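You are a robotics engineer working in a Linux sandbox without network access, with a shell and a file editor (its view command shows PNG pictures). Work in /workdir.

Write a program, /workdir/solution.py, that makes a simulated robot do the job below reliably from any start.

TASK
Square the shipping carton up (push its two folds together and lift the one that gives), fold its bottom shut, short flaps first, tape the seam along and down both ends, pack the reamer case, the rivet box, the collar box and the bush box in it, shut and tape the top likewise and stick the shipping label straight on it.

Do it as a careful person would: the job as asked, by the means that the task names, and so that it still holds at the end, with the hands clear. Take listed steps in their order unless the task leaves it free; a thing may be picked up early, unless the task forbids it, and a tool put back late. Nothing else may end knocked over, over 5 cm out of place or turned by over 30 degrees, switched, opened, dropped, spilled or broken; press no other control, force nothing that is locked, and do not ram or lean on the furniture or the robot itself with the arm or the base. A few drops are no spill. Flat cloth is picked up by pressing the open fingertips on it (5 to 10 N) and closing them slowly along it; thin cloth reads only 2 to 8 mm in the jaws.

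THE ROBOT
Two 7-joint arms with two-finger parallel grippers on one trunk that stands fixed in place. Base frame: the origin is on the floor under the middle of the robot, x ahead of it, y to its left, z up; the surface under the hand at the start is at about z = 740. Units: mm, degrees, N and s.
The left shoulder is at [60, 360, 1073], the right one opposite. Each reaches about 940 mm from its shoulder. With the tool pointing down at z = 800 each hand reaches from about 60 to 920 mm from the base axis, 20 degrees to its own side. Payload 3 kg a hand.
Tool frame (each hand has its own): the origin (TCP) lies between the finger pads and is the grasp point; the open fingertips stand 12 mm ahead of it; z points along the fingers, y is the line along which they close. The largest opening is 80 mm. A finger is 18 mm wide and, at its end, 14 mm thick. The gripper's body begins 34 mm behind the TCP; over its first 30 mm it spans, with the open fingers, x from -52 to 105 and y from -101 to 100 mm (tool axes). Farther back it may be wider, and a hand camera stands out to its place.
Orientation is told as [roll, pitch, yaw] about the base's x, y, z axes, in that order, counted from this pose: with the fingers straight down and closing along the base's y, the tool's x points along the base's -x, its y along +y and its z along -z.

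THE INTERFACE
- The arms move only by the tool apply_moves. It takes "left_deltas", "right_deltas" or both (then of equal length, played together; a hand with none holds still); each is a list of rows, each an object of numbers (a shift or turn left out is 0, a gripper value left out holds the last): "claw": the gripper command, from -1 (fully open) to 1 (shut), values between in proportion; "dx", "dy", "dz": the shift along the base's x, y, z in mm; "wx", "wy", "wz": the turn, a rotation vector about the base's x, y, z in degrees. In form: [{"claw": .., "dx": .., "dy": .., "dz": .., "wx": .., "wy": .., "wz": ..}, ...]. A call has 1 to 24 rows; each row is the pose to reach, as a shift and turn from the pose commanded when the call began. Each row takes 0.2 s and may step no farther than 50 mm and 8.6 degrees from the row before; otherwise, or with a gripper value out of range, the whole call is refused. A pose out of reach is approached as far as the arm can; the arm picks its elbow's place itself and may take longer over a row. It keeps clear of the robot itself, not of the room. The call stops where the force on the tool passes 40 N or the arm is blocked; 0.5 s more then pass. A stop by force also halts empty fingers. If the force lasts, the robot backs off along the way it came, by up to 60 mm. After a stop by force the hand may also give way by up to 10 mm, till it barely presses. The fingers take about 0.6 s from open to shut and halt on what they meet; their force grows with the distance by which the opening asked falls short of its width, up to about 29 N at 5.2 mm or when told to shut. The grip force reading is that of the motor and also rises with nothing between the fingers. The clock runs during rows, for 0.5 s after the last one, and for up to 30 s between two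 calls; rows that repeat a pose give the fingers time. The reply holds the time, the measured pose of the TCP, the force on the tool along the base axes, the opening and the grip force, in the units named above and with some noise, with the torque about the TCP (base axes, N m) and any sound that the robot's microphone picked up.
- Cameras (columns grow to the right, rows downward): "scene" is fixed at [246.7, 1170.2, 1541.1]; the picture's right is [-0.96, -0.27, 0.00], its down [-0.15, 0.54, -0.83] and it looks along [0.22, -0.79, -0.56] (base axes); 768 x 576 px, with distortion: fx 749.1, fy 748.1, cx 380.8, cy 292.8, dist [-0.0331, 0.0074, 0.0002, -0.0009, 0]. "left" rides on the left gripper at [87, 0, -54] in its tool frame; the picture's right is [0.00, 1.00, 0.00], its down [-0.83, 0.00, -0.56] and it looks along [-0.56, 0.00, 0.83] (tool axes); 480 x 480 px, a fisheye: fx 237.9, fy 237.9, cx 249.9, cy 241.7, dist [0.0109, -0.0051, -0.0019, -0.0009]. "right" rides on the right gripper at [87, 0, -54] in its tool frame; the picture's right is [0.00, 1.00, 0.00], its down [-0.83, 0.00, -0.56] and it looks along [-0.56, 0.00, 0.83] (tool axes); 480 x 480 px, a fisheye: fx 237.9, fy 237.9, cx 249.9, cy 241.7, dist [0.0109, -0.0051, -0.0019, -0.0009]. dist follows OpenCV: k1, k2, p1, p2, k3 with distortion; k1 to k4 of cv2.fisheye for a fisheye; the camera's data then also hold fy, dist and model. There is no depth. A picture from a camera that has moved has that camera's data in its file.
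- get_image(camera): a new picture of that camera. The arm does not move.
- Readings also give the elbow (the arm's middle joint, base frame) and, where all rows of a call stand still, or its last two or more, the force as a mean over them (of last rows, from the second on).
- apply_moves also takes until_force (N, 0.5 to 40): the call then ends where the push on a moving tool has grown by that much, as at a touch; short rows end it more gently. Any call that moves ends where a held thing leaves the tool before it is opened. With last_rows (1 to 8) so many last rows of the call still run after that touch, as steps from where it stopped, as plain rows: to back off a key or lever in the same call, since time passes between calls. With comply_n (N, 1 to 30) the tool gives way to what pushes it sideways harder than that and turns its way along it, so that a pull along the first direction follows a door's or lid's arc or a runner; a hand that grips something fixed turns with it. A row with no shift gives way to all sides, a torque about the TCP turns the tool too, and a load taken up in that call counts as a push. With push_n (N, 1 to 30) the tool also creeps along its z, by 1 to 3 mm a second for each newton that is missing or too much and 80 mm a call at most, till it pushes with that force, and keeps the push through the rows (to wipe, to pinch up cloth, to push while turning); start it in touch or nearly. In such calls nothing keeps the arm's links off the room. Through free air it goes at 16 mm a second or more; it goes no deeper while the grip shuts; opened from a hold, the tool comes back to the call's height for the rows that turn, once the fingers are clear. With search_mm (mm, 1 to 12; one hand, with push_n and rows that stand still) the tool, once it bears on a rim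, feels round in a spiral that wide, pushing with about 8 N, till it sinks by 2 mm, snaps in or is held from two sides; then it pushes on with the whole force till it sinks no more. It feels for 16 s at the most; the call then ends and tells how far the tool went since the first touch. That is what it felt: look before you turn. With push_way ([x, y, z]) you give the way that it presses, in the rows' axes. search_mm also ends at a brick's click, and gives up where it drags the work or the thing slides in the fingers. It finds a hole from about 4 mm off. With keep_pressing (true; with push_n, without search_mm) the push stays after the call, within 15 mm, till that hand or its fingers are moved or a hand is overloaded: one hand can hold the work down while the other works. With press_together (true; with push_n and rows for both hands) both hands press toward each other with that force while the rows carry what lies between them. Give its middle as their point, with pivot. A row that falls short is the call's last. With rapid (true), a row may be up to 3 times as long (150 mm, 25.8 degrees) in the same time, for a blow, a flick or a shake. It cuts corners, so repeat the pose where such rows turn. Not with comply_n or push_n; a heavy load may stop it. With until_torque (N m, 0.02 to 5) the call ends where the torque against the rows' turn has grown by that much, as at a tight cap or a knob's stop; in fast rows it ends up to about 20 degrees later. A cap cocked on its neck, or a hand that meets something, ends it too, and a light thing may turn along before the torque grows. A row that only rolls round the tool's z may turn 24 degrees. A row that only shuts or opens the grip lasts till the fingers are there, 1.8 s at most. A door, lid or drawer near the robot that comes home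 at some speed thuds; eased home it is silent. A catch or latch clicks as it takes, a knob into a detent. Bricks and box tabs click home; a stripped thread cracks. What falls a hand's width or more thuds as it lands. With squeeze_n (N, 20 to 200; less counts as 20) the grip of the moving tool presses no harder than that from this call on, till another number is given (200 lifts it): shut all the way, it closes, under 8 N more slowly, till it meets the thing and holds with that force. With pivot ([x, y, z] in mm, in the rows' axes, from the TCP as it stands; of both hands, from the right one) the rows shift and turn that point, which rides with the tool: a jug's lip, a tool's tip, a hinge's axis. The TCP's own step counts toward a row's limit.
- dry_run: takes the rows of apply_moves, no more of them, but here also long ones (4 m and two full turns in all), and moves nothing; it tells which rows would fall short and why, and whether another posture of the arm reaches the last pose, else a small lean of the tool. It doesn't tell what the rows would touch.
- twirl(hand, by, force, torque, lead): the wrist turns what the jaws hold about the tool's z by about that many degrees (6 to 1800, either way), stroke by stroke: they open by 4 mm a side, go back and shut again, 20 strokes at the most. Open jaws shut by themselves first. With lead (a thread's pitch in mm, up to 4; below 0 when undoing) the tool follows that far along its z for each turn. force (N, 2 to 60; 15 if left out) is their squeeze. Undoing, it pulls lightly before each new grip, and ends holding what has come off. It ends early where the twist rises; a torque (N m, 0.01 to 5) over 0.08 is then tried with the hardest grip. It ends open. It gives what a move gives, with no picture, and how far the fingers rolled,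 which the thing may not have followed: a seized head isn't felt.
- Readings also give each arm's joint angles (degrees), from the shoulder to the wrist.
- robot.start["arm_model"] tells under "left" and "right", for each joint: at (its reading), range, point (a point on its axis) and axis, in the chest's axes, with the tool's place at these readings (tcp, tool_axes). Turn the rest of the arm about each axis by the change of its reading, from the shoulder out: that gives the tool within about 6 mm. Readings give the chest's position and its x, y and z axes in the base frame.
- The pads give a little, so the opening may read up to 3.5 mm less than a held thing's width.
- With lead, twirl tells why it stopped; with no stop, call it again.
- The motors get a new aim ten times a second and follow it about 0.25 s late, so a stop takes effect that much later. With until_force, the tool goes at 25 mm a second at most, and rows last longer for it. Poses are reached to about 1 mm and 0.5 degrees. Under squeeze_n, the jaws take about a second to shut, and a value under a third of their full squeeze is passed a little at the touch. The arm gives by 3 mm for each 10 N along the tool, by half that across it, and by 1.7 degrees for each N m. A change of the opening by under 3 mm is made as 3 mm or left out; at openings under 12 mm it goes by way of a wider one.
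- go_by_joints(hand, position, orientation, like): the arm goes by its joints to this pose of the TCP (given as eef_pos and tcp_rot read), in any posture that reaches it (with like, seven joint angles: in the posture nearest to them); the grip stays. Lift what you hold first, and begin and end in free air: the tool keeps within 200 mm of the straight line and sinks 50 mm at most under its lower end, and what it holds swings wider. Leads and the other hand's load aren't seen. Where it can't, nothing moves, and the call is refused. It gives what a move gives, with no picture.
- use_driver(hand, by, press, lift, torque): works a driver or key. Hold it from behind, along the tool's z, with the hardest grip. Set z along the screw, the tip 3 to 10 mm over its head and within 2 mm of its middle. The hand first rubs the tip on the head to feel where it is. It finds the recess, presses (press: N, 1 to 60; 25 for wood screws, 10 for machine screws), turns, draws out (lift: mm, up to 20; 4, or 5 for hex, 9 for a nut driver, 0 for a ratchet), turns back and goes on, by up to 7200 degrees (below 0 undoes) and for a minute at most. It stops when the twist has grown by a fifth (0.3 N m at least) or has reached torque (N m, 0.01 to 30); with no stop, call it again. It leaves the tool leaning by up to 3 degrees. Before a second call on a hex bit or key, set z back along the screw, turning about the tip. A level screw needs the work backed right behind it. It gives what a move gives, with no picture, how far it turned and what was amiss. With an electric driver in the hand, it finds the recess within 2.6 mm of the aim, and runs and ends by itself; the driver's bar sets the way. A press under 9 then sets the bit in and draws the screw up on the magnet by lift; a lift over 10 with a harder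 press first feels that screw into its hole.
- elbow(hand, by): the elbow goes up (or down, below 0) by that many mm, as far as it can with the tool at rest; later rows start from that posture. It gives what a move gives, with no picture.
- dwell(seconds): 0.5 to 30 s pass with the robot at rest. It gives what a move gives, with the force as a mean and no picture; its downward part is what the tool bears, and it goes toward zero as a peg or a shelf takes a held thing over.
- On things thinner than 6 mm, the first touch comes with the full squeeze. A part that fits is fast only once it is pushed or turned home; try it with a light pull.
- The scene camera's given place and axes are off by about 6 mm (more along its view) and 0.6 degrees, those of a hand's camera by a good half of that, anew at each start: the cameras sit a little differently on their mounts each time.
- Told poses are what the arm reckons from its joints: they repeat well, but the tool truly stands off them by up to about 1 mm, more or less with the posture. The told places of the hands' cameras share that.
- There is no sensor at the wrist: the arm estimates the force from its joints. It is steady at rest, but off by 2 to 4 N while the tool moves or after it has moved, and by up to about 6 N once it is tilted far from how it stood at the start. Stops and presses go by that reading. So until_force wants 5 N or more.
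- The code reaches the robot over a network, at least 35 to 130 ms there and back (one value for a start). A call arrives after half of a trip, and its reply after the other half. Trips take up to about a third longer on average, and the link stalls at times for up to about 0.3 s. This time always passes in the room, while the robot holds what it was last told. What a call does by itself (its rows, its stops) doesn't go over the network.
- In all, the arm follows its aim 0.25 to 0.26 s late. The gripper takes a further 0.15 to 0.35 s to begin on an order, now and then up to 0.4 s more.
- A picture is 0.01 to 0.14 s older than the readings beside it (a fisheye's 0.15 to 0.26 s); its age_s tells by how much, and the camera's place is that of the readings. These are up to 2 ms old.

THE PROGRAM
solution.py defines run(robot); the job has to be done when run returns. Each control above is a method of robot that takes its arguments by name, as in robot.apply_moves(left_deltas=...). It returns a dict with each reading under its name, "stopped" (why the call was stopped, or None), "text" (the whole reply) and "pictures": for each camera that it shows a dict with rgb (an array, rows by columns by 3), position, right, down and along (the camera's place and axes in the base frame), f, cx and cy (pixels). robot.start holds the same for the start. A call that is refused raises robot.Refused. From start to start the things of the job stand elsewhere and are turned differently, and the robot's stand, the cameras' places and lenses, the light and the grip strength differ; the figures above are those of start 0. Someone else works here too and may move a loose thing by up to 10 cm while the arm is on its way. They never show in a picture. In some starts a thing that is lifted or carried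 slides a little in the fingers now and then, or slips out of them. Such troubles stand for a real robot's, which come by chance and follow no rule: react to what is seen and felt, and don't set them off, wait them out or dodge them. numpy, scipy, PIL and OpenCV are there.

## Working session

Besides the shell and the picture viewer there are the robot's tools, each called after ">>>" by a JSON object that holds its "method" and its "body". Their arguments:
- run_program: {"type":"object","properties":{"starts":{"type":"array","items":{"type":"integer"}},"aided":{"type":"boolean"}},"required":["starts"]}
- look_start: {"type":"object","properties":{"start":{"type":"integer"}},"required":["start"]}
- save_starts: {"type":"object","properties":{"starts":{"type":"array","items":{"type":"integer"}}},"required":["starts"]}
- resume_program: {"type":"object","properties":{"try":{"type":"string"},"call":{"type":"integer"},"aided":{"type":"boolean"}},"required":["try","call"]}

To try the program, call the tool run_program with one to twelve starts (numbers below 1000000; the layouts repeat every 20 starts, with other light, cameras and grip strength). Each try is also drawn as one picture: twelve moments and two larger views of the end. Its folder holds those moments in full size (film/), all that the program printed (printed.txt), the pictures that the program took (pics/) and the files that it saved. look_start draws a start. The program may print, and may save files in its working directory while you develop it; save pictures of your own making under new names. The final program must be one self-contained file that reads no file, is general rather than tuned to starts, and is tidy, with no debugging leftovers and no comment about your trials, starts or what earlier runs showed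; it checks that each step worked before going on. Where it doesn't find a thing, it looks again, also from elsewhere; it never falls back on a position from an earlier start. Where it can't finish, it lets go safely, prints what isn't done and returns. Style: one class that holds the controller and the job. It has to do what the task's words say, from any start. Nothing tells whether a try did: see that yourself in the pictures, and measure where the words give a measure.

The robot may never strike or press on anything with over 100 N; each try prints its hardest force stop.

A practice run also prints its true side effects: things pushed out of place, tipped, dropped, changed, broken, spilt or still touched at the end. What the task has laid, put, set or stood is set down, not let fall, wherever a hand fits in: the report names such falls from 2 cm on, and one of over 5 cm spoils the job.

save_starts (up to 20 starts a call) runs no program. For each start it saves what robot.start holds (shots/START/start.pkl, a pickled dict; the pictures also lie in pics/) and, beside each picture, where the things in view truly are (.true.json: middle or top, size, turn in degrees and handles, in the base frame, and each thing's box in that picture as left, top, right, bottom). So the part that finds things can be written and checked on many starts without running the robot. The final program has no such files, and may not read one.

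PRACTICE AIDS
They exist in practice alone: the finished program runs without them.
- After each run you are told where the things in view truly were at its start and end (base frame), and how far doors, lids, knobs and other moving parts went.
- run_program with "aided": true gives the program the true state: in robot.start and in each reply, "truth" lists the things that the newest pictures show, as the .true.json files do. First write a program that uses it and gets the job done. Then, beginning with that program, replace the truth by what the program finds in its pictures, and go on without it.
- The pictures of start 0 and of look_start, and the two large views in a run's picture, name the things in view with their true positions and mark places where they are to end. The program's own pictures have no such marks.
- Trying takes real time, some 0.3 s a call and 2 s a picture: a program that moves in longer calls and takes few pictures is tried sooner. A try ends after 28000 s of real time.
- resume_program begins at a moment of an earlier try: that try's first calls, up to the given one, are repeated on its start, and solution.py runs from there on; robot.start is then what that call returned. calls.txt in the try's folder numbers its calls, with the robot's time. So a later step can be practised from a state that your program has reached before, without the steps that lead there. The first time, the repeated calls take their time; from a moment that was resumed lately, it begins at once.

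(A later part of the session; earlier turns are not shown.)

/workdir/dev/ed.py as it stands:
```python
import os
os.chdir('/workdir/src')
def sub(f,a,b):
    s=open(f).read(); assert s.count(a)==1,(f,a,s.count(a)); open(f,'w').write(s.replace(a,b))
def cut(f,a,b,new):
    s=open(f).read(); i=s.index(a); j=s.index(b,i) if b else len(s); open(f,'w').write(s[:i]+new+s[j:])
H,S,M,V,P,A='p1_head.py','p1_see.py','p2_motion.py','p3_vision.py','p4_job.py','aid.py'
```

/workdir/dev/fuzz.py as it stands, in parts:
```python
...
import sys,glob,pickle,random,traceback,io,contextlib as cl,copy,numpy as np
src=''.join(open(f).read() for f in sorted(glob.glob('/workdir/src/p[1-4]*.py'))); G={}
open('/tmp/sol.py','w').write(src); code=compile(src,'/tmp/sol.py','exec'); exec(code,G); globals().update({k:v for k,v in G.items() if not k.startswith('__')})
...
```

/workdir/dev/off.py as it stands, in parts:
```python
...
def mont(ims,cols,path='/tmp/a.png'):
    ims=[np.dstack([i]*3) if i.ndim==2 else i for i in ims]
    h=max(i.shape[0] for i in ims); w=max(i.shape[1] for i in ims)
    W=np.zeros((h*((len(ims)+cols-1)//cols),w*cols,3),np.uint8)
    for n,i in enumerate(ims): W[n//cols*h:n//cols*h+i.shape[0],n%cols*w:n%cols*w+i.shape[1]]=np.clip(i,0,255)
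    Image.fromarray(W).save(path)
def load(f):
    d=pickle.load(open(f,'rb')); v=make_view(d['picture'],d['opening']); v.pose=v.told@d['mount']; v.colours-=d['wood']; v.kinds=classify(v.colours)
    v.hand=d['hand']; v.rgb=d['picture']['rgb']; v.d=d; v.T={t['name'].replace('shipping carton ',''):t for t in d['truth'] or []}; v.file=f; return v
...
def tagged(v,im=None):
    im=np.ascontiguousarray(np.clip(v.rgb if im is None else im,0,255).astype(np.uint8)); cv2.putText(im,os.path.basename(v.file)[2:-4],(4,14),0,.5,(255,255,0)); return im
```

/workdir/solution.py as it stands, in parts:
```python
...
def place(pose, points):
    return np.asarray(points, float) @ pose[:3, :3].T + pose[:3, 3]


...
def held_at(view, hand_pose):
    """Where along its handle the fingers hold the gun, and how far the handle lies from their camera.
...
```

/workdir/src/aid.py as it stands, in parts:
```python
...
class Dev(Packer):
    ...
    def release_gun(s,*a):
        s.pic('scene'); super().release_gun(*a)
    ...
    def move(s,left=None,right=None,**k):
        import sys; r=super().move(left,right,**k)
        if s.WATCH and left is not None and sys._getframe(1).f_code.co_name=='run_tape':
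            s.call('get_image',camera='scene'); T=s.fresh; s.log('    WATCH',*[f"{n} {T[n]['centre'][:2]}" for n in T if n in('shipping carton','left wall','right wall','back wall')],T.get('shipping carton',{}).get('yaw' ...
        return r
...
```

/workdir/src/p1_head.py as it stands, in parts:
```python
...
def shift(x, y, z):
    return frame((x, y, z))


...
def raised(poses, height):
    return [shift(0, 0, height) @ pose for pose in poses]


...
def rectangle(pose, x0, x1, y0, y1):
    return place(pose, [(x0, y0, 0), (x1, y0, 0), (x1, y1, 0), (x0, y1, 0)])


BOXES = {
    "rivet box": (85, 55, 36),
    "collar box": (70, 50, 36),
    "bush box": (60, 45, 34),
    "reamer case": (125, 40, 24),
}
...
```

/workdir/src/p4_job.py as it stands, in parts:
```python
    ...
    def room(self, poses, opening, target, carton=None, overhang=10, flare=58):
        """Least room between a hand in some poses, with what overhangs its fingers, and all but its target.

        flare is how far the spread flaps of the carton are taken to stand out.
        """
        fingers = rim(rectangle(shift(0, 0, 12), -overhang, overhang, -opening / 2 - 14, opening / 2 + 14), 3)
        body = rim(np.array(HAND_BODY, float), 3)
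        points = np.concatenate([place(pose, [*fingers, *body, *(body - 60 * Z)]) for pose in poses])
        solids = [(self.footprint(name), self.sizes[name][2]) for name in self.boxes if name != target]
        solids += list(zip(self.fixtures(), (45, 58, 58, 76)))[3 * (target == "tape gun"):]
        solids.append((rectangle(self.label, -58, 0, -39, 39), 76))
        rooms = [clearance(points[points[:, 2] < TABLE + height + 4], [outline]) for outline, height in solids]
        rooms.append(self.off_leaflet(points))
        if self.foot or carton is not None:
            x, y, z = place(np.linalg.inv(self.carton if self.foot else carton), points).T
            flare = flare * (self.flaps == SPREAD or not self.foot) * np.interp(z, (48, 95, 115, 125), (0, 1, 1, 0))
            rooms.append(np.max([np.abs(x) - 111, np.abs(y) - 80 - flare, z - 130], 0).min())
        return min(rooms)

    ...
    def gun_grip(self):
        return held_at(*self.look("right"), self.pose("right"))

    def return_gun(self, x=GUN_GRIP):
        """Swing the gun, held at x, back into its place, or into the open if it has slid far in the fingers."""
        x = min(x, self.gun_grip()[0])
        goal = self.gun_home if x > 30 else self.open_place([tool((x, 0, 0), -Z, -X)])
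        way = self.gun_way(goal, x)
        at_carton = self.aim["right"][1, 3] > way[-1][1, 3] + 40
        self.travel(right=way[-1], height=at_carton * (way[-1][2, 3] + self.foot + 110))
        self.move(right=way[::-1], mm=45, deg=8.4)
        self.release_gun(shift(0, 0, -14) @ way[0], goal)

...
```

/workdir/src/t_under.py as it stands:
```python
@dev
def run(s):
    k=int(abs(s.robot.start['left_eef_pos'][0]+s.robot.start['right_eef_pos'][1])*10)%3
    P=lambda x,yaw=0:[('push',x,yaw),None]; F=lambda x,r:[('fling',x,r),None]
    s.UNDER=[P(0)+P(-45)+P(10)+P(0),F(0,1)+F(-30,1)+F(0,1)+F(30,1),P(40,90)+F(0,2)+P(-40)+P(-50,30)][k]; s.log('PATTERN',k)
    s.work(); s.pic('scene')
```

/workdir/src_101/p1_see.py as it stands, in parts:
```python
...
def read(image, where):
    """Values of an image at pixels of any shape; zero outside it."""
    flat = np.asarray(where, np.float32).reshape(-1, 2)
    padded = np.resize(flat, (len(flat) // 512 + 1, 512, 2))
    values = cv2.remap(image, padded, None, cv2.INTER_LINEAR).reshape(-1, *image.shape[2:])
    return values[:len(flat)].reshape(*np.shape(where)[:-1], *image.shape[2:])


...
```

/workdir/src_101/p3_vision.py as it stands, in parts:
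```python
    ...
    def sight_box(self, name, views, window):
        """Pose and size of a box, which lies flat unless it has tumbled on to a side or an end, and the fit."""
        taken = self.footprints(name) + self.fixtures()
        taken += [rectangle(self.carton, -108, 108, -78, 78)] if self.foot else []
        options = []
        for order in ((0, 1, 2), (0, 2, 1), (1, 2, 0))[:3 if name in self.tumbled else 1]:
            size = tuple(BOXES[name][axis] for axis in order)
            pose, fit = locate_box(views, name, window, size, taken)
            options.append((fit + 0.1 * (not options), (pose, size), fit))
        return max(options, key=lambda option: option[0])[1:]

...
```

```bash
cd /workdir; grep -nE "^#5(2[6-9]|3[0-9]|4[0-6]) |MISHAP|STEP" runs/103_start304/log.txt | tail -28 | cut -c1-200 | sed 's/M\[[^]]*\]//'; echo; grep -E "^#(38[0-9]|39[0-4]) " runs/103_start317/log.txt | cut -c1-160| sed 's/M\[[^]]*\]//'; grep SURVEY runs/103_start317/log.txt; ls runs/103_start303/v_*set_aside* | tr '\n' ' '
```

```text
353:STEP ('reamer case',) #345
374:MISHAP put under the flap on purpose 
419:STEP ('rivet box',) #420
439:MISHAP put under the flap on purpose 
483:STEP fold #488
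501:STEP tape #506
520:MISHAP the tape gun has slid in the fingers 
521:#526 PIC scene Bt=90.0 Bw=92.5 carton [541.0, 103.0, 792.0] yaw -3.0 tilt 90 fbf=90.0 ftf=90.0 ltf=89.7 lw=87.5 rtf=89.7 rw=87.5
522:#529 t=1099.8 let_go L [475  28 858] [  0 -10  -2] F[-1  1 10]  o59 Q[ 13  18  24 135 -33  23  63] R [687  20 979] [142  80  50] F[ 1  1 -4] M[0.15, 0.47, 0.4] o22g43 Q[-1 45 2
523:#530 t=1100.9 raise_elbow R [687  20 979] [142  80  50] F[ 0 -1 -4]  o22g43 Q[  4  44  16  96 101  77  31]  right hand out of reach, approached as far as the arm can: row 1
524:#531 t=1101.9 let_go R [ 687   20 1000] [142  80  50] F[ 0 -1 -6]  o22g43 Q[  5  41  14  97 102  78  33] 
525:#533 t=1105.2 return_gun R [ 532 -133  969] [90 80 -2] F[ 1  0 -3]  o22g43 Q[ -7  18  10 135  93  85  17] 
526:#534 t=1110.0 return_gun R [ 457 -532  794] [ 2  2 -9] F[ 1  1 -3]  o22g44 Q[-13  17  -8 148  13  18 -25] stopped in row 21 (right hand): the force on the tool passed its limit 
527:#535 t=1110.9 raise_elbow R [ 457 -532  794] [ 2  2 -9] F[ 1  1 -1]  o22g42 Q[-13  17  -8 148  13  18 -25]  right hand out of reach, approached as far as the arm can: row 1 stops
528:#536 t=1113.7 let_go R [ 456 -532 1000] [ 2  2 -9] F[-1 -1 -5]  o22g43 Q[-12 -14 -12 144  -2  51 -13]  stops so far: 1, the hardest at 40 N
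529:#538 t=1117.8 return_gun R [ 536 -135  949] [87 80 -5] F[ 3 -4 -4]  o22g43 Q[ -1  21   4 133  94  86  16]  stops so far: 1, the hardest at 40 N
530:#539 t=1122.6 return_gun R [ 476 -535  793] [ 2  2 -9] F[-1  0  1]  o22g43 Q[ -7  19 -14 144  18  20 -27] stopped in row 21 (right hand): the force on the tool passed its limit
531:#540 t=1123.7 raise_elbow R [ 477 -535  793] [ 2  2 -9] F[ 0  0 -1]  o22g43 Q[-14  19  -7 144  11  20 -22]  right hand out of reach, approached as far as the arm can: row 1 st
532:#541 t=1126.5 let_go R [ 476 -535 1000] [ 2  2 -9] F[-1  2 -5]  o22g43 Q[-12 -10 -11 140  -1  52 -13]  stops so far: 2, the hardest at 40 N
533:#542 t=1131.9 lower R [ 476 -535  880] [ 2  2 -9] F[ 1  0 -3]  o22g43 Q[-12   5 -11 146   4  32 -17]  stops so far: 2, the hardest at 40 N
534:#543 t=1136.4 lower R [ 477 -536  794] [ 2  2 -9] F[-1  0  2]  o22g43 Q[-16  19  -6 144  11  20 -22] stopped in row 19 (right hand): the force on the tool changed by as much as
535:#544 t=1138.4 let_go L [475  26 867] [  0 -10  -2] F[-1  0  6]  o80 Q[ 13  17  25 135 -31  24  61]  stops so far: 2, the hardest at 40 N
536:#545 t=1139.8 let_go L [466  28 912] [  0 -10  -2] F[0 0 0]  o80 Q[ 10   9  29 137 -22  28  55]  stops so far: 2, the hardest at 40 N
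537:#546 t=1141.4 let_go R [ 477 -536  794] [ 2  2 -9] F[0 0 2]  o42 Q[-16  19  -6 144  11  20 -22]  stops so far: 2, the hardest at 40 N
601:STEP stow_gun #613
604:STEP stick_label #615
641:STEP press_label #652
653:STEP stand_by #664

#380 t=769.2 park R [ 420 -540 1100] [0 0 0] F[-1  0  0]  o80 Q[-28 -27   1 142   1  65 -27] 
#381 t=774.6 set_aside L [498 350 929] [   0  -36 -105] F[-2  1 -1]  o80 Q[  12    4  -22  138   39   62 -141] 
#383 t=776.9 drag L [497 350 799] [   0  -36 -105] F[-3  1 -1]  o20 Q[  12   24  -20  135   54   54 -157] 
#384 t=779.1 drag L [473 263 799] [   0  -36 -105] F[-2  2 -2]  o20 Q[  18   20  -14  141   61   47 -154] 
#385 t=781.0 drag L [474 263 779] [   0  -36 -105] F[-2 -1 -1]  o20 Q[  19   23  -14  139   64   47 -156] stopped in row 7 (left hand): the f
#386 t=782.4 drag L [474 263 779] [   0  -36 -105] F[-5 -1  9]  o20 Q[  19   23  -14  139   64   47 -157] 
#387 t=784.8 drag L [498 349 779] [   0  -36 -105] F[-3 -4  7]  o20 Q[  12   27  -19  134   56   54 -159] 
#388 t=786.5 drag L [496 351 926] [   0  -36 -105] F[-1  0 -2]  o20 Q[  14    4  -23  138   39   62 -141] 
#389 t=790.5 find_carton L [597 197 990] [   0  -18 -135] F[-2  0 -1]  o20 Q[  23   13  -11  113   19   65 -132] R [348 -55 993] [  0 -18  45
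#392 t=796.7 park R [ 420 -541 1100] [0 0 0] F[-1  0  0]  o80 Q[-28 -27   1 141   1  65 -27] 
#393 t=801.5 hover L [494 341 854] [ 0  0 -2] F[-3  0  1]  o56 Q[ 26   7 -22 150   6  24  -4] 
    SURVEY spot [475.   69.3] slant 0 edges 208.0 416.0 leaflet [644.  -38.2]
runs/103_start303/v_025_set_aside_left.pkl runs/103_start303/v_038_set_aside_left.pkl runs/103_start303/v_050_set_aside_left.pkl runs/103_start303/v_305_set_aside_left.pkl runs/103_start303/v_367_set_aside_left.pkl runs/103_start303/v_373_set_aside_left.pkl runs/103_start303/v_377_set_aside_left.pkl runs/103_start303/v_381_set_aside_left.pkl runs/103_start303/v_385_set_aside_left.pkl runs/103_start303/v_413_set_aside_left.pkl runs/103_start303/v_417_set_aside_left.pkl runs/103_start303/v_421_set_aside_left.pkl runs/103_start303/v_427_set_aside_left.pkl runs/103_start303/v_431_set_aside_left.pkl runs/103_start303/v_456_set_aside_left.pkl runs/103_start303/v_517_set_aside_left.pkl 
```

```bash
cd /workdir/dev; ls ../runs/103_start304/v_5[0-4]* | sed 's/.*\///' | tr '\n' ' '; python3 - <<'E'
from off import *
fs=[f for f in sorted(glob.glob('/workdir/runs/103_start304/v_5[0-3]*right.pkl')) if 'grip' in f or 'mishap' in f]
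ims=[]
for f in fs:
    v=load(f); t=v.T.get('red tape gun'); inv=np.linalg.inv(v.d['tool'])
    print(f.split('/')[-1],np.round(held_at(v,v.d['tool']),1),t and (place(inv,t['handles'][0]),place(inv,t['centre'])))
    ims.append(tagged(v))
mont([cv2.resize(i,(360,360)) for i in ims[:8]],4)
E
sed -n '/def gun_droop/,/def is_taped/p' ../solution.py | head -75
```

```text
v_505_find_carton_left.pkl v_506_find_carton_right.pkl v_511_hover_gun_right.pkl v_515_gun_grip_right.pkl v_517_gun_grip_right.pkl v_525_gun_grip_right.pkl v_527_mishap_left.pkl v_528_mishap_right.pkl v_532_gun_grip_right.pkl v_537_gun_grip_right.pkl v_515_gun_grip_right.pkl [58.  38.9] (array([53.56,  0.32,  0.4 ]), array([-40.1 ,  17.71,   0.4 ]))
v_517_gun_grip_right.pkl [58.  67.2] (array([54.91, -0.47, 28.03]), array([-38.28,  15.81,  27.62]))
v_525_gun_grip_right.pkl [38.  76.9] (array([52.83,  0.27, 33.36]), array([-39.78,  17.25,  21.32]))
v_528_mishap_right.pkl [39.  76.9] (array([52.83,  0.27, 33.36]), array([-39.78,  17.25,  21.32]))
v_532_gun_grip_right.pkl [38. 77.] (array([52.99,  0.03, 32.44]), array([-39.76,  16.93,  21.43]))
v_537_gun_grip_right.pkl [58.  47.7] (array([56.68, -0.24, 14.89]), array([-35.17,  17.13,  32.79]))
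    def gun_droop(self, lying):
        """How the gun has pivoted in the fingers, given how far its handle was from the camera as it lay."""
        x, distance = self.gun_grip()
        require(x == GUN_GRIP, "the tape gun has slid in the fingers")
        return turn(Y, np.clip(0.57 * (distance - lying), -15, 8))

    def feel_roller(self, touching):
        """Lower the roller to where it should touch. Returns how much farther than reckoned it stands out."""
        self.move(right=shift(0, 0, 9) @ touching, mm=20, hold=2)
        free = self.force("right")[2]
        require(self.move(right=shift(0, 0, -12) @ touching, mm=1, until_force=6), "the tape gun has slipped")
        self.call("dwell", seconds=0.5)
        return self.pose("right")[2, 3] - touching[2, 3] + 0.05 * (self.force("right")[2] - free)

    def run_tape(self, lying):
        """Up the far wall, along the seam, down the near wall, and tilt the gun to cut.

        A weak grip presses the roller on the far wall only if the hand twists and wedges the handle,
        which then creeps out of the fingers. Returns where along its handle the gun is held in the end.
        """
        droop, twist = self.gun_droop(lying), np.clip(1.6 * (31 - self.now["right_grip_force"]), 0, 21)
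        hold = shift(-self.feel_roller(self.beside_carton(GUN_HOLD @ droop)), 0, 0) @ GUN_HOLD

        def gun(x, z, lean, y=0.0):
            return self.gun_pose(hold @ droop, x, y, z, lean)

        def on_far_wall(z, angle):
            pose = gun(103, z, 6)
            return frame(pose[:3, 3], rot(self.carton[:3, 1], angle) @ pose[:3, :3])

        def on_both_flaps(height):
            return self.carton @ leaning(-X, 10, (-72, 0, height))

        def on_left_flap(height, y=55):
            return self.carton @ leaning(Y, 50, (0, y, height))

        self.move(left=[on_both_flaps(170), on_both_flaps(110)], opening=60)
        self.move(left=on_both_flaps(58), mm=10)
        self.move(left=on_both_flaps(47), mm=2, hold=1)
        self.move(right=[gun(30, 40 - self.foot, 10, -160), gun(136, 6, 6, -130), gun(132, 6, 6)], hold=1)
        droop = self.gun_droop(lying)
        self.move(right=[on_far_wall(6, 0), on_far_wall(6 + twist / 4, twist)], mm=4, deg=4, hold=2)
        self.move(right=on_far_wall(46 + twist / 4, twist), mm=4, hold=1)
        hold = shift(-twist / 2, 0, 0) @ hold
        self.move(right=[on_far_wall(46, 0), gun(106, 54, 6), gun(108, 60, 6), gun(108, 68, 8)], mm=3, deg=4)
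        hold = shift(-self.feel_roller(gun(102, 62.5, 10)), 0, 0) @ hold
        self.move(left=on_both_flaps(47), mm=3)
        self.move(right=gun(62, 61, 10), mm=7)
        self.move(left=[on_both_flaps(90), on_left_flap(110, 70), on_left_flap(70)])
        self.move(left=on_left_flap(45), opening=80, mm=5, hold=1)
        self.move(right=[gun(0, 58.5, 25), gun(-60, 56.5, 38), gun(-104, 56, 42)], mm=10)
        self.move(right=[gun(-112, 66, 48), gun(-118, 64, 58), gun(-122, 58, 70), gun(-122, 44, 80)],
                  mm=5, deg=6, hold=2)
        free = self.force("right")
        for deeper in (0, 2.5, 2.5):
            hold = shift(deeper, 0, 0) @ hold
            self.move(right=gun(-113, 44, 80), mm=2, hold=2)
            if (free - self.force("right")) @ self.carton[:3, 0] > 5:
                break
        self.move(right=gun(-113, 0, 80), mm=4, hold=1)
        self.move(right=[gun(-119, 0, 70), gun(-118, 0, 55)], deg=6)
        self.sounds = ""
        for lean in (46, 39, 32):
            if "snap" not in self.sounds:
                self.move(right=gun(-117, 0, lean), deg=4, hold=1)
        self.move(right=[gun(-150, 0, 40), gun(-150, 110, 25)], mm=25)
        self.raise_elbow("right")
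        self.move(left=[on_left_flap(90), on_left_flap(170, 160)],
                  right=[gun(-100, 120, 15, -40), gun(-20, 105, 10, -160)])
        self.raise_elbow("right")
        return 236 + hold[0, 3]

    def is_taped(self):
    def gun_droop(s,l):
        r=super().gun_droop(l); t=s.T.get('red tape gun'); tr=None
```

View /tmp/a.png

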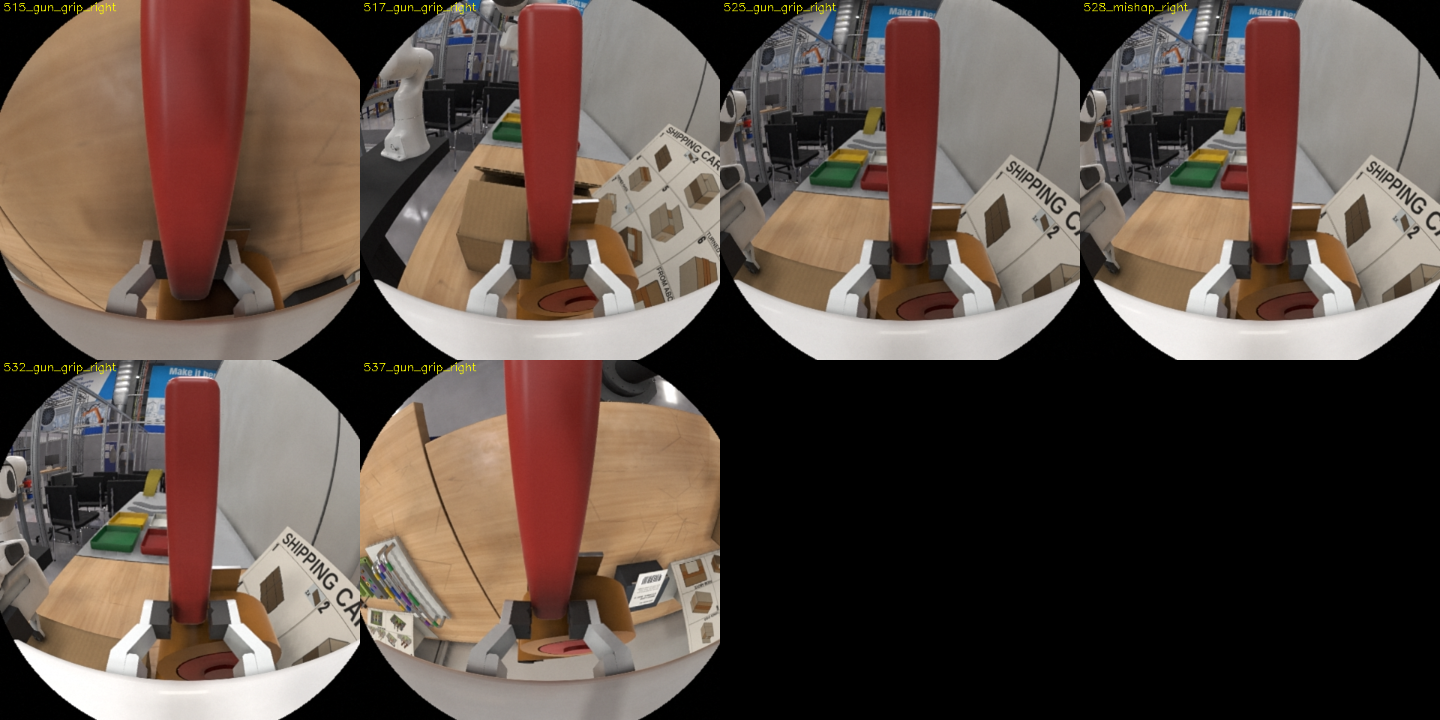

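```bash
cd /workdir/dev; python3 - <<'E'
from off import *
for d in sorted(glob.glob('/workdir/runs/103_*')):
    out=[]
    for f in sorted(glob.glob(d+'/v_*gun_grip_right.pkl')):
        v=load(f); out.append('%.0f'%held_at(v,v.d['tool'])[1])
    print(d[-3:],*out)
E
python3 - <<'E'
from ed import *
import glob
def anyf(a,b):
    fs=[f for f in glob.glob('p[1-4]*.py') if a in open(f).read()]; assert len(fs)==1,(a,fs); sub(fs[0],a,b)
anyf('''        """Swing the gun, held at x, back into its place, or into the open if it has slid far in the fingers."""
        x = min(x, self.gun_grip()[0])
''','''        """Swing the gun, held at x, back into its place, or into the open if it has slid far in the fingers.

        If it has slid toward the fingertips it hangs lower, so that the hand keeps higher.
        """
        seen, distance = self.gun_grip()
        x, sag = min(x, seen), np.clip(distance - 45, 0, 35)
''')
anyf("        self.move(right=way[::-1], mm=45, deg=8.4)\n        self.release_gun(shift(0, 0, -14) @ way[0], goal)",
     "        self.move(right=way[-1:] + raised(way[-2::-1], sag), mm=45, deg=8.4)\n        self.release_gun(shift(0, 0, -14) @ way[0], goal)")
anyf('''        for order in ((0, 1, 2), (0, 2, 1), (1, 2, 0))[:3 if name in self.tumbled else 1]:
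''','''        ways_to_lie = 1 if name not in self.tumbled else 2 if BOXES[name][0] > 100 else 3
        for order in ((0, 1, 2), (0, 2, 1), (1, 2, 0))[:ways_to_lie]:
''')
anyf('which lies flat unless it has tumbled on to a side or an end, and the fit."""','and the fit. Once it has tumbled it may lie on a side or, if short, on an end."""')
anyf('''        solids.append((rectangle(self.label, -58, 0, -39, 39), 76))
''','''        solids.append((rectangle(self.label, -58, 0, -39, 39), 76))
        solids.append((rectangle(shift(0, self.left_edge, 0), 0, 1200, 30, 500), 40))  # what stands on the next table
''')
E
grep -n -A3 "def sight_box" ../src/p[1-4]*.py; python3 under2.py; cat fuzz.py | head -40
```

```text
303 40 39 39 39 40 39 39 39
304 39 38 38 39 39 67 77 77 48 39 36 36 35
305 40 39 40 41 40 40 40 39
308 47 36 36 38 47 36 36 35
311 46 45 45 45 46 45 46 45
315 45 45 45 45 45 44 45 44
316 43 31 31 34 43 27 27 27
317 39 32 33 34 40 37 37 36
318 42 41 41 42 42 41 41 41
319 41 40 40 41 41 40 40 40
../src/p3_vision.py:57:    def sight_box(self, name, views, window):
../src/p3_vision.py-58-        """Pose and size of a box, and the fit. Once it has tumbled it may lie on a side or, if short, on an end."""
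../src/p3_vision.py-59-        taken = self.footprints(name) + self.fixtures()
../src/p3_vision.py-60-        taken += [rectangle(self.carton, -108, 108, -78, 78)] if self.foot else []
473 reamer case [125, 40, 24] x -68 gap 0 yaw 0 [[0.0, 130.0], [35.0, 35.0], 'pack']
473 reamer case [125, 40, 24] x -76 gap 0 yaw 0 [[0.0, 130.0], [35.0, 35.0], 'pack']
560 reamer case [125, 40, 24] x -13 gap 0 yaw 0 [[0.0, 130.0], [35.0, 35.0], 'pack']
520 rivet box [85, 36, 55] x -47 gap 0 yaw 0 [[0.0, 130.0], [25.0, 43.0], 'pack']
4 159 2.850373404580842
"""fake robot with random faults; reports exceptions and lines never run"""
import sys,glob,pickle,random,traceback,io,contextlib as cl,copy,numpy as np
src=''.join(open(f).read() for f in sorted(glob.glob('/workdir/src/p[1-4]*.py'))); G={}
open('/tmp/sol.py','w').write(src); code=compile(src,'/tmp/sol.py','exec'); exec(code,G); globals().update({k:v for k,v in G.items() if not k.startswith('__')})
D=pickle.load(open('/workdir/dev/scenes.pkl','rb')); hit=set()
mon=sys.monitoring; mon.use_tool_id(1,'c')
def line(c,n):
    if c.co_filename=='/tmp/sol.py': hit.add(n)
    return mon.DISABLE
mon.register_callback(1,mon.events.LINE,line); mon.set_events(1,mon.events.LINE)
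class Refused(Exception): pass
class Robot:
    Refused=Refused
    def __init__(s,p):
        s.p=p; s.T={'left':frame((412,342,1057),DOWN),'right':frame((588,13,1084),DOWN)}; s.o={h:80. for h in HANDS}; s.n=0; s.start=s.reply(); s.f=0
    def reply(s,stopped=None):
        s.n+=1; r=dict(stopped=stopped,text='',heard=random.choice(['','snap']),pictures={h:None for h in HANDS})
        for h in HANDS:
            r.update({h+'_eef_pos':s.T[h][:3,3].tolist(),h+'_tcp_rot':Rotation.from_matrix(s.T[h][:3,:3]@DOWN).as_euler('xyz',degrees=True).tolist(),h+'_opening':s.o[h],h+'_grip_force':0,h+'_torque':[0,0,0],
              h+'_ft_force':[0,(s.n%3)*9*SIDE[h]*(1 if random.random()<.9 else -1) if 0 else 0,0],h+'_joint angles':[0,0,random.choice([0,50]),0,0,0,0],h+'_elbow':[0,0,random.choice([1300,1380])]})
        if getattr(s,'pinch',0): r['left_ft_force']=[0,9,0]; r['right_ft_force']=[0,-9,0]
        return r
    def apply_moves(s,until_force=None,**k):
        f=sys._getframe(1); names=[]
        while f: names.append(f.f_code.co_name); L=f.f_locals if f.f_code.co_name in('pick','tip_over') else locals().get('L'); f=f.f_back
        s.pinch='tip_over' in names and 'free' in L and random.random()>s.p
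        import json; json.dumps(k)
        for h in HANDS:
            rows=k.get(h+'_deltas')
            if not rows: continue
            assert 1<=len(rows)<=24; last=np.zeros(6)
            for r in rows:
                v=np.array([r[a] for a in('dx','dy','dz','wx','wy','wz')]); assert np.isfinite(v).all()
                assert np.linalg.norm(v[:3]-last[:3])<=50.001 and apart(frame(axes=rot(last[3:],1)),frame(axes=rot(v[3:],1)))[1]<=8.601,(names,v,last); last=v; assert -1<=r.get('claw',0)<=1
            s.T[h]=frame(s.T[h][:3,3]+v[:3],rot(v[3:],1)@s.T[h][:3,:3])
            if 'claw' in r:
                s.o[h]=40*(1-r['claw'])
                if s.o[h]==0 and random.random()>s.p: s.o[h]=L['grasp'].span if 'pick' in names else (54 if 'tip_gun' in names else 22) if 'grasp_gun' in names else 0
        if random.random()<s.p/12:
            if random.random()<.5: s.o={h:0 for h in HANDS}
```

```bash
cd /workdir/dev; python3 - <<'E'
from ed import *
sub(V,'''        """Pose and size of a box, and the fit. Once it has tumbled it may lie on a side or, if short, on an end."""
''','''        """Pose and size of a box, and the fit. Once tumbled it may lie on a side or, if short, on an end."""
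''')
E
tail -22 fuzz.py | cut -c1-220; cd ../src; ./mk t_under.py
```

```text
    def let_go():
        if not isinstance(sys.exc_info()[1],(RuntimeError,Refused)): print(traceback.format_exc()[-700:],file=sys.stderr)
        lg()
    s.let_go=let_go
    with cl.redirect_stdout(out): s.work()
    return R.n,out.getvalue().splitlines()
if __name__=='__main__':
    n=int(sys.argv[1]); seen=set(); done=0
    for i in range(n):
        random.seed(i); np.random.seed(i)
        try: c,o=trial(i%20,0 if i==0 else random.choice([.03,.08,.15])); done+=o[-1].startswith('The carton'); i or print(c,o); seen|={l for l in o if 'Error' in l}
        except Exception:
            t=traceback.format_exc()
            if t[-120:] not in seen: seen.add(t[-120:]); print(i,t[-900:])
    print('done',done,'of',n,[x for x in seen if x.startswith('Trouble')])
    def lines(c):
        yield from(l for _,_,l in c.co_lines() if l and l!=c.co_firstlineno)
        for k in c.co_consts:
            if hasattr(k,'co_lines'): yield from lines(k)
    L=src.split('\n'); a=next(i for i,l in enumerate(L) if l.startswith('class Packer'))
    cls=next(k for k in code.co_consts if getattr(k,'co_name','')=='Packer')
    for l in sorted({l for k in cls.co_consts if hasattr(k,'co_lines') for l in lines(k)}-hit): print('not run',l,L[l-1].strip()[:90])
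```

>>> {"method": "run_program", "body": {"starts": [317,303,304], "aided": true}}

```text
start 317: the program ran to its end; ended at 1242 s after 631 calls; force stops 0; side effects: none; picture: runs/104_start317/film.png
truly, at the start (base frame, mm): shipping carton middle [488.0, -132.0, 742.0], turned -110.0 degrees; reamer case middle [564.0, 84.0, 752.0], turned -72.0 degrees; shipping carton inside top [446.0, -117.0, 818.0], turned -110.0 degrees; rivet box middle [341.0, 49.0, 758.0], turned 167.0 degrees; collar box middle [389.0, 264.0, 758.0], turned -48.0 degrees; bush box middle [541.0, 223.0, 757.0], turned 17.0 degrees; shipping label middle [672.0, -452.0, 815.0], turned -80.0 degrees; shipping carton back top flap middle [522.0, -303.0, 751.0], turned to 0.0 degrees (shut 90.0, open 0.0); shipping carton back wall middle [438.0, -273.0, 751.0], turned to 178.0 degrees (shut 90.0, open 0.0); shipping carton back bottom flap middle [355.0, -243.0, 751.0], turned to 0.0 degrees (shut 90.0, open 0.0); red tape gun middle [392.0, -500.0, 769.0], turned 7.0 degrees; shipping carton front top flap middle [572.0, -162.0, 742.0], turned to 0.0 degrees (shut 90.0, open 0.0); shipping carton left top flap middle [579.0, -132.0, 748.0], turned to 0.0 degrees (shut 90.0, open 0.0); shipping carton left wall middle [499.0, -103.0, 748.0], turned to 2.0 degrees (shut 90.0, open 0.0); label feeder middle [698.0, -448.0, 777.0], turned -80.0 degrees; shipping carton front bottom flap middle [405.0, -102.0, 742.0], turned to 0.0 degrees (shut 90.0, open 0.0)
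truly, at the end (base frame, mm): shipping carton middle [474.0, 150.0, 792.0], turned -1.0 degrees; shipping label middle [475.0, 110.0, 845.0], turned -90.0 degrees; red tray middle [547.0, 550.0, 757.0], turned -90.0 degrees; shipping carton front top flap middle [474.0, 111.0, 843.0], turned to 90.1 degrees (shut 90.0, open 0.0); green tray middle [342.0, 553.0, 757.0], turned -90.0 degrees; red tape gun middle [389.0, -499.0, 769.0], turned 7.0 degrees; shipping carton back top flap middle [477.0, 34.0, 843.0], turned to 89.8 degrees (shut 90.0, open 0.0); shipping carton back wall middle [477.0, -4.0, 792.0], turned to 91.6 degrees (shut 90.0, open 0.0); label feeder middle [698.0, -448.0, 777.0], turned -80.0 degrees; shipping carton left top flap middle [407.0, 74.0, 839.0], turned to 89.7 degrees (shut 90.0, open 0.0); shipping carton right top flap middle [544.0, 71.0, 839.0], turned to 89.7 degrees (shut 90.0, open 0.0); leaflet middle [739.0, -42.0, 873.0], turned -92.0 degrees; shipping carton right wall middle [582.0, 72.0, 792.0], turned to 88.4 degrees (shut 90.0, open 0.0); shipping carton left wall middle [369.0, 74.0, 792.0], turned to 88.4 degrees (shut 90.0, open 0.0)
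truly, parts that move: shipping carton back top flap turns from 90 (shut) to 0 (open) degrees: 0 at the start, -89.2 to 90.3 on the way, 89.8 at the end; shipping carton back wall turns from 90 (shut) to 0 (open) degrees: 178 at the start, 45.2 to 178 on the way, 91.6 at the end; shipping carton back bottom flap turns from 90 (shut) to 0 (open) degrees: 0 at the start, -90.7 to 90.3 on the way, 90 at the end; shipping carton front top flap turns from 90 (shut) to 0 (open) degrees: 0 at the start, -89.8 to 90.3 on the way, 90.1 at the end; shipping carton left top flap turns from 90 (shut) to 0 (open) degrees: 0 at the start, -1.6 to 101.6 on the way, 89.7 at the end; shipping carton left wall turns from 90 (shut) to 0 (open) degrees: 2 at the start, 2 to 134.8 on the way, 88.4 at the end; shipping carton front bottom flap turns from 90 (shut) to 0 (open) degrees: 0 at the start, -90 to 90.3 on the way, 90.1 at the end; shipping carton left bottom flap turns from 90 (shut) to 0 (open) degrees: 0 at the start, 0 to 102.5 on the way, 89.7 at the end
Trouble: stopped in row 7 (left hand): the held thing left the tool
Trouble: put under the flap on purpose
Trouble: stopped in row 5 (left hand): the held thing left the tool
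Trouble: put under the flap on purpose
Trouble: stopped in row 3 (left hand): the held thing left the tool
Trouble: put under the flap on purpose
Trouble: stopped in row 3 (left hand): the held thing left the tool
The carton is packed, taped and labelled.

start 303: the program ran to its end; ended at 1140 s after 569 calls; force stops 0; side effects: none; picture: runs/104_start303/film.png
truly, at the start (base frame, mm): shipping carton middle [402.0, 20.0, 742.0], turned -90.0 degrees; reamer case middle [592.0, 120.0, 752.0], turned 67.0 degrees; shipping carton inside top [357.0, 20.0, 818.0], turned -90.0 degrees; rivet box middle [389.0, 286.0, 758.0], turned -100.0 degrees; collar box middle [243.0, 345.0, 758.0], turned -82.0 degrees; bush box middle [592.0, 274.0, 757.0], turned 96.0 degrees; shipping label middle [627.0, -335.0, 815.0], turned -90.0 degrees; shipping carton back top flap middle [491.0, -130.0, 751.0], turned to 0.0 degrees (shut 90.0, open 0.0); shipping carton right top flap middle [487.0, -160.0, 744.0], turned to -0.0 degrees (shut 90.0, open 0.0); shipping carton back wall middle [402.0, -130.0, 751.0], turned to 178.0 degrees (shut 90.0, open 0.0); shipping carton right wall middle [402.0, -160.0, 744.0], turned to 2.0 degrees (shut 90.0, open 0.0); shipping carton front top flap middle [491.0, 20.0, 742.0], turned to 0.0 degrees (shut 90.0, open 0.0); shipping carton left top flap middle [487.0, 50.0, 748.0], turned to 0.0 degrees (shut 90.0, open 0.0); leaflet middle [781.0, 15.0, 873.0], turned -90.0 degrees; shipping carton left wall middle [402.0, 50.0, 748.0], turned to 2.0 degrees (shut 90.0, open 0.0); shipping carton back bottom flap middle [313.0, -130.0, 751.0], turned to 0.0 degrees (shut 90.0, open 0.0)
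truly, at the end (base frame, mm): shipping carton middle [523.0, 121.0, 792.0], turned -2.0 degrees; shipping label middle [527.0, 82.0, 845.0], turned -91.0 degrees; red tape gun middle [408.0, -426.0, 769.0], turned 0.0 degrees; label feeder middle [653.0, -335.0, 777.0], turned -90.0 degrees; shipping carton front top flap middle [522.0, 83.0, 843.0], turned to 90.2 degrees (shut 90.0, open 0.0); shipping carton back top flap middle [526.0, 5.0, 843.0], turned to 90.0 degrees (shut 90.0, open 0.0); shipping carton back wall middle [525.0, -33.0, 792.0], turned to 92.4 degrees (shut 90.0, open 0.0); shipping carton left top flap middle [455.0, 47.0, 839.0], turned to 89.9 degrees (shut 90.0, open 0.0); red tray middle [547.0, 650.0, 757.0], turned -90.0 degrees; shipping carton right top flap middle [593.0, 41.0, 839.0], turned to 89.9 degrees (shut 90.0, open 0.0); shipping carton left wall middle [417.0, 47.0, 792.0], turned to 87.6 degrees (shut 90.0, open 0.0); green tray middle [342.0, 653.0, 757.0], turned -90.0 degrees
truly, parts that move: shipping carton back top flap turns from 90 (shut) to 0 (open) degrees: 0 at the start, -88.8 to 90.3 on the way, 90 at the end; shipping carton right top flap turns from 90 (shut) to 0 (open) degrees: -0 at the start, -0 to 95.9 on the way, 89.9 at the end; shipping carton back wall turns from 90 (shut) to 0 (open) degrees: 178 at the start, 45 to 178 on the way, 92.4 at the end; shipping carton right wall turns from 90 (shut) to 0 (open) degrees: 2 at the start, 2 to 135 on the way, 87.6 at the end; shipping carton front top flap turns from 90 (shut) to 0 (open) degrees: 0 at the start, -88.2 to 90.3 on the way, 90.2 at the end; shipping carton left top flap turns from 90 (shut) to 0 (open) degrees: 0 at the start, -2 to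 101.3 on the way, 89.9 at the end; shipping carton left wall turns from 90 (shut) to 0 (open) degrees: 2 at the start, 2 to 135 on the way, 87.6 at the end; shipping carton back bottom flap turns from 90 (shut) to 0 (open) degrees: 0 at the start, -89.9 to 90.3 on the way, 90 at the end
Trouble: the fingers missed the collar box
Trouble: put under the flap on purpose
Trouble: put under the flap on purpose
Trouble: put under the flap on purpose
Trouble: put under the flap on purpose
The carton is packed, taped and labelled.

start 304: the program ran to its end; ended at 1335 s after 658 calls; force stops 1, the hardest at 40 N; side effects: none; picture: runs/104_start304/film.png
truly, at the start (base frame, mm): shipping carton middle [429.0, -42.0, 742.0], turned -76.0 degrees; reamer case middle [604.0, 289.0, 752.0], turned -170.0 degrees; shipping carton inside top [386.0, -53.0, 818.0], turned -76.0 degrees; rivet box middle [383.0, 137.0, 758.0], turned 111.0 degrees; collar box middle [507.0, 164.0, 758.0], turned -145.0 degrees; bush box middle [408.0, 261.0, 757.0], turned 104.0 degrees; shipping label middle [696.0, -331.0, 815.0], turned -95.0 degrees; shipping carton back top flap middle [552.0, -165.0, 751.0], turned to 0.0 degrees (shut 90.0, open 0.0); label feeder middle [721.0, -333.0, 777.0], turned -95.0 degrees; shipping carton back wall middle [466.0, -187.0, 751.0], turned to 178.0 degrees (shut 90.0, open 0.0); shipping carton back bottom flap middle [380.0, -209.0, 751.0], turned to 0.0 degrees (shut 90.0, open 0.0); red tape gun middle [517.0, -523.0, 769.0], turned -8.0 degrees; shipping carton front top flap middle [515.0, -20.0, 742.0], turned to 0.0 degrees (shut 90.0, open 0.0); shipping carton left top flap middle [504.0, 8.0, 748.0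], turned to 0.0 degrees (shut 90.0, open 0.0); leaflet middle [799.0, -10.0, 873.0], turned -91.0 degrees; shipping carton left wall middle [422.0, -13.0, 748.0], turned to 2.0 degrees (shut 90.0, open 0.0)
truly, at the end (base frame, mm): shipping carton middle [542.0, 106.0, 792.0], turned -3.0 degrees; shipping label middle [542.0, 68.0, 845.0], turned -93.0 degrees; shipping carton back top flap middle [542.0, -10.0, 843.0], turned to 89.7 degrees (shut 90.0, open 0.0); shipping carton back wall middle [540.0, -48.0, 792.0], turned to 92.4 degrees (shut 90.0, open 0.0); red tape gun middle [514.0, -522.0, 769.0], turned -7.0 degrees; label feeder middle [722.0, -333.0, 777.0], turned -95.0 degrees; shipping carton front top flap middle [540.0, 68.0, 843.0], turned to 90.0 degrees (shut 90.0, open 0.0); shipping carton left top flap middle [473.0, 34.0, 839.0], turned to 89.7 degrees (shut 90.0, open 0.0); shipping carton right top flap middle [610.0, 24.0, 839.0], turned to 89.7 degrees (shut 90.0, open 0.0); red tray middle [647.0, 600.0, 757.0], turned -90.0 degrees; shipping carton left wall middle [434.0, 34.0, 792.0], turned to 87.6 degrees (shut 90.0, open 0.0); shipping carton right wall middle [648.0, 24.0, 792.0], turned to 87.6 degrees (shut 90.0, open 0.0)
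truly, parts that move: shipping carton back top flap turns from 90 (shut) to 0 (open) degrees: 0 at the start, -88.8 to 90.1 on the way, 89.7 at the end; shipping carton back wall turns from 90 (shut) to 0 (open) degrees: 178 at the start, 45 to 178 on the way, 92.4 at the end; shipping carton back bottom flap turns from 90 (shut) to 0 (open) degrees: 0 at the start, -89.9 to 90.1 on the way, 89.9 at the end; shipping carton front top flap turns from 90 (shut) to 0 (open) degrees: 0 at the start, -89.2 to 90.1 on the way, 90 at the end; shipping carton left top flap turns from 90 (shut) to 0 (open) degrees: 0 at the start, -1.8 to 100.7 on the way, 89.7 at the end; shipping carton left wall turns from 90 (shut) to 0 (open) degrees: 2 at the start, 2 to 135 on the way, 87.6 at the end; shipping carton front bottom flap turns from 90 (shut) to 0 (open) degrees: 0 at the start, -89.7 to 90.1 on the way, 90 at the end; shipping carton left bottom flap turns from 90 (shut) to 0 (open) degrees: 0 at the start, 0 to 101.3 on the way, 89.7 at the end
Trouble: the fingers did not close on the rivet box
Trouble: stopped in row 8 (right hand): the force on the tool passed its limit at 40 N (the readings are from after the stop)
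Trouble: put under the flap on purpose
Trouble: put under the flap on purpose
Trouble: put under the flap on purpose
Trouble: put under the flap on purpose
The carton is packed, taped and labelled.
```

```bash
cd /workdir; grep -B14 -A10 "^MISHAP stopped in row 8 (right" runs/104_start304/log.txt | cut -c1-210 | sed 's/M\[[^]]*\]//g; s/Q\[[^]]*\]//g'; for d in runs/104_*; do echo $d; grep -E "UNDER|DRAG" $d/log.txt | sed 's/^ *//; s/ box//; s/ case//' | awk '/^UNDER/{printf "\n   %s |", $0; next}{$1="";$2="";printf "%s", $0}' | tr -s ' '; echo; done
```

```text
#177 t=368.6 run_tape L [532 107 951] [  0 -50 -92] F[-2  1  2]  o60  
#178 t=370.4 run_tape L [532 107 933] [  0 -50 -92] F[-6  1 22]  o80  
#179 t=375.8 run_tape R [ 375   53 1089] [89 49 -2] F[0 1 8]  o22g43   heard: rip, rip, rip, rip
#180 t=377.4 run_tape R [ 329   54 1084] [90 46 -2] F[ 1 -1  8]  o22g43   heard: rip
#181 t=382.8 run_tape R [ 246   56 1014] [89 19 -2] F[ 1 -1 -2]  o22g43  
#182 t=385.6 run_tape R [234  56 975] [90 10 -2] F[-2  0 -4]  o22g43  
#183 t=387.6 run_tape R [241  57 975] [90 11 -2] F[-8  0 -2]  o22g43   heard: rip
#184 t=390.6 run_tape R [241  56 930] [90 10 -2] F[-8 -1 -4]  o22g43   heard: rip
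#185 t=392.2 run_tape R [282  55 999] [90 34 -2] F[-2  0 -4]  o22g43  
#186 t=393.7 run_tape R [ 305   55 1017] [89 44 -2] F[-2  1 -2]  o22g43  
#187 t=394.9 run_tape R [ 324   54 1030] [89 51 -3] F[-2 -2 -5]  o22g43   heard: snap
#188 t=397.1 run_tape R [ 334   54 1157] [88 64 -3] F[ 1  0 -4]  o22g43  
#189 t=399.1 run_tape L [ 534  213 1050] [  0 -50 -92] F[-1  3  2]  o80  R [ 509 -111 1157] [89 80 -3] F[ 2 -2 -4]  o22g43 Q[ -8  -9  
#191 t=401.3 return_gun R [ 530 -110 1001] [95 79  4] F[ 1 -3  5]  o22g43  stopped in row 8 (right hand): the force on the tool passed its limit at 40 N (the rea
MISHAP stopped in row 8 (right hand): the force on the tool passed its limit at 40 N (the readings are from after the stop) 
#192 PIC scene Bb=89.9 Bt=0.7 Bw=92.4 carton [536.0, 126.0, 866.0] yaw 179.0 tilt 90 fbf=90.1 lbf=89.8 lw=87.6 rbf=89.8 rw=87.6
#195 t=402.9 let_go L [ 534  213 1050] [  0 -50 -92] F[-2  2  2]  o80  R [ 530 -109 1001] [95 79  4] F[ 1 -2  6]  o22g43 Q[-10  14  16
#196 t=403.8 raise_elbow R [ 530 -109 1001] [95 79  4] F[ 1 -2  6]  o22g44   right hand out of reach, approached as far as the arm can: row 1 stops so far: 1, th
#197 t=404.6 let_go R [ 530 -109 1001] [95 79  4] F[ 1 -2  6]  o22g43   stops so far: 1, the hardest at 40 N
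#199 t=406.4 return_gun R [ 515 -111 1020] [89 80 -2] F[ 2 -1 -3]  o22g43   stops so far: 1, the hardest at 40 N
#200 t=411.8 return_gun R [ 456 -474  936] [37 10 52] F[ 0  0 -4]  o22g43   stops so far: 1, the hardest at 40 N
#201 t=414.8 return_gun R [ 450 -517  816] [-1 -1 89] F[ 0 -1 -1]  o22g44   stops so far: 1, the hardest at 40 N
#202 PIC scene Bb=89.9 Bw=92.4 carton [536.0, 126.0, 866.0] yaw 179.0 tilt 90 fbf=90.1 ftf=1.5 lbf=89.8 lw=87.6 rbf=89.8 rw=87.6
#203 t=418.3 release_gun R [ 450 -517  767] [ 0 -2 89] F[-1 -2  3]  o22g42   stops so far: 1, the hardest at 40 N
#204 t=420.4 release_gun R [ 449 -517  768] [ 0 -1 89] F[ 1  1 -1]  o56   stops so far: 1, the hardest at 40 N
runs/104_start303

 UNDER fling bush [ 1. 203. -36.] -1.0 0 |
 UNDER fling collar [-29. 172. -35.] 0.0 0 | [12.9 48.3 0. ]
 UNDER fling reamer [ -7. 231. -41.] -148.0 0 |
 UNDER fling rivet [ 23. 228. -35.] -1.0 0 | [25. 43.3 0. ]
runs/104_start304

 UNDER push bush [ 41. 108. -36.] -91.0 0 | [-33.6 125.6 0. ]
 UNDER fling collar [ 0. 168. -35.] 177.0 0 | [12.9 48.3 0. ]
 UNDER push reamer [-39. 99. -41.] 176.0 0 | [ 0. 130. 0.]
 UNDER push rivet [-64. 141. -35.] 178.0 0 | [ 0. 130. 0.]
runs/104_start317

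 UNDER fling bush [ 0. 221. -36.] -180.0 0 |
 UNDER fling bush [-31. 176. -36.] -1.0 0 |
 UNDER fling collar [ -0. 177. -35.] -1.0 0 |
```

```bash
cd /workdir/dev; python3 - <<'E'
from off import *
for f in sorted(glob.glob('/workdir/runs/104_start304/v_1[5-9]*right.pkl')):
    if 'grip' in f or 'mishap' in f:
        v=load(f); t=v.T.get('red tape gun'); inv=np.linalg.inv(v.d['tool'])
        print(f.split('/')[-1],np.round(held_at(v,v.d['tool']),1),t and (place(inv,t['handles'][0]),place(inv,t['centre'])),v.d['tool'][:3,3])
E
grep -h "return_gun" ../runs/104_start304/log.txt | cut -c1-70 | tail -3; sed -n '/def open_place/,/def grasp_gun/p;/def stow_gun/,/def beside_carton/p' ../solution.py
```

```text
v_158_gun_grip_right.pkl [58.  38.6] (array([55.01,  0.42,  0.  ]), array([-38.55,  17.61,   0.17])) [ 476.5 -534.5  769.1]
v_160_gun_grip_right.pkl [58.  37.9] (array([54.71, -0.1 ,  0.38]), array([-38.6 ,  17.26,   0.89])) [ 528.4 -111.4  949.1]
v_168_gun_grip_right.pkl [58.  38.1] (array([55.01, -0.8 ,  0.47]), array([-38.48,  17.24,   0.8 ])) [ 676.7   46.  1056.4]
v_190_gun_grip_right.pkl [58.  38.2] (array([53.18, -0.02,  0.35]), array([-40.32,  16.39,   0.5 ])) [ 508.6 -110.8 1156.7]
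v_194_mishap_right.pkl [-17. 110.] (array([-12.49,   0.02,  -1.47]), array([-106.42,   17.98,   -3.28])) [ 529.7 -109.7 1001.3]
v_198_gun_grip_right.pkl [-17. 110.] (array([-12.44,  -0.27,  -1.86]), array([-106.36,   17.69,   -3.62])) [ 530.  -109.3 1001.3]
#201 t=414.8 return_gun R [ 450 -517  816] [-1 -1 89] F[ 0 -1 -1] M[0.
#605 t=1226.9 return_gun R [ 535 -131  953] [88 80 -4] F[-1 -2 -4] M[0
#606 t=1231.9 return_gun R [ 473 -533  783] [ 0  0 -7] F[ 0  0 -5] M[0
    def open_place(self, holds):
        """A place with room all round, where a gun is in reach by tool poses given in its frame, and by its end."""
        taken = self.fixtures()[3:] + self.footprints(None) + [rectangle(self.carton, -108, 108, -78, 78)]
        holds = holds + self.gun_swing(np.eye(4), -42, -1, 90)[::9]

        def merit(gun):
            edge = rim(rectangle(gun, -100, 250, -85, 85))
            return min(clearance(edge, taken), self.reach("right", [gun @ hold for hold in holds]) - 30,
                       *(edge[:, :2].min(0) - (self.near_edge, self.gun_home[1, 3] - 150)))

        spots = itertools.product(range(350, 701, 50), range(-500, -149, 50))
        return max((level(*spot, TABLE + 29, yaw) for spot in spots for yaw in range(-180, 180, 30)), key=merit)

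    def grasp_gun(self, pose, put_down, width=22):
    def stow_gun(self):
        """See that the gun lies in its place. If it has fallen, fetch it; if it is upside down, hang it over."""
        for count in range(9):
            flat = self.hover_gun()
            far, angle = apart(self.gun, self.gun_home)
            if flat and far < 30 and angle < 15:
                self.gun_out = False
                return
            room, fetch = self.best_gun_grip(self.gun)
            if (flat or abs(self.gun[2, 2]) < 0.6) and room > (0 if count < 4 else -10):
                fetch()
            else:
                self.drag_gun()
        raise RuntimeError("the tape gun could not be put back")

    def beside_carton(self, hold=GUN_HOLD):
```

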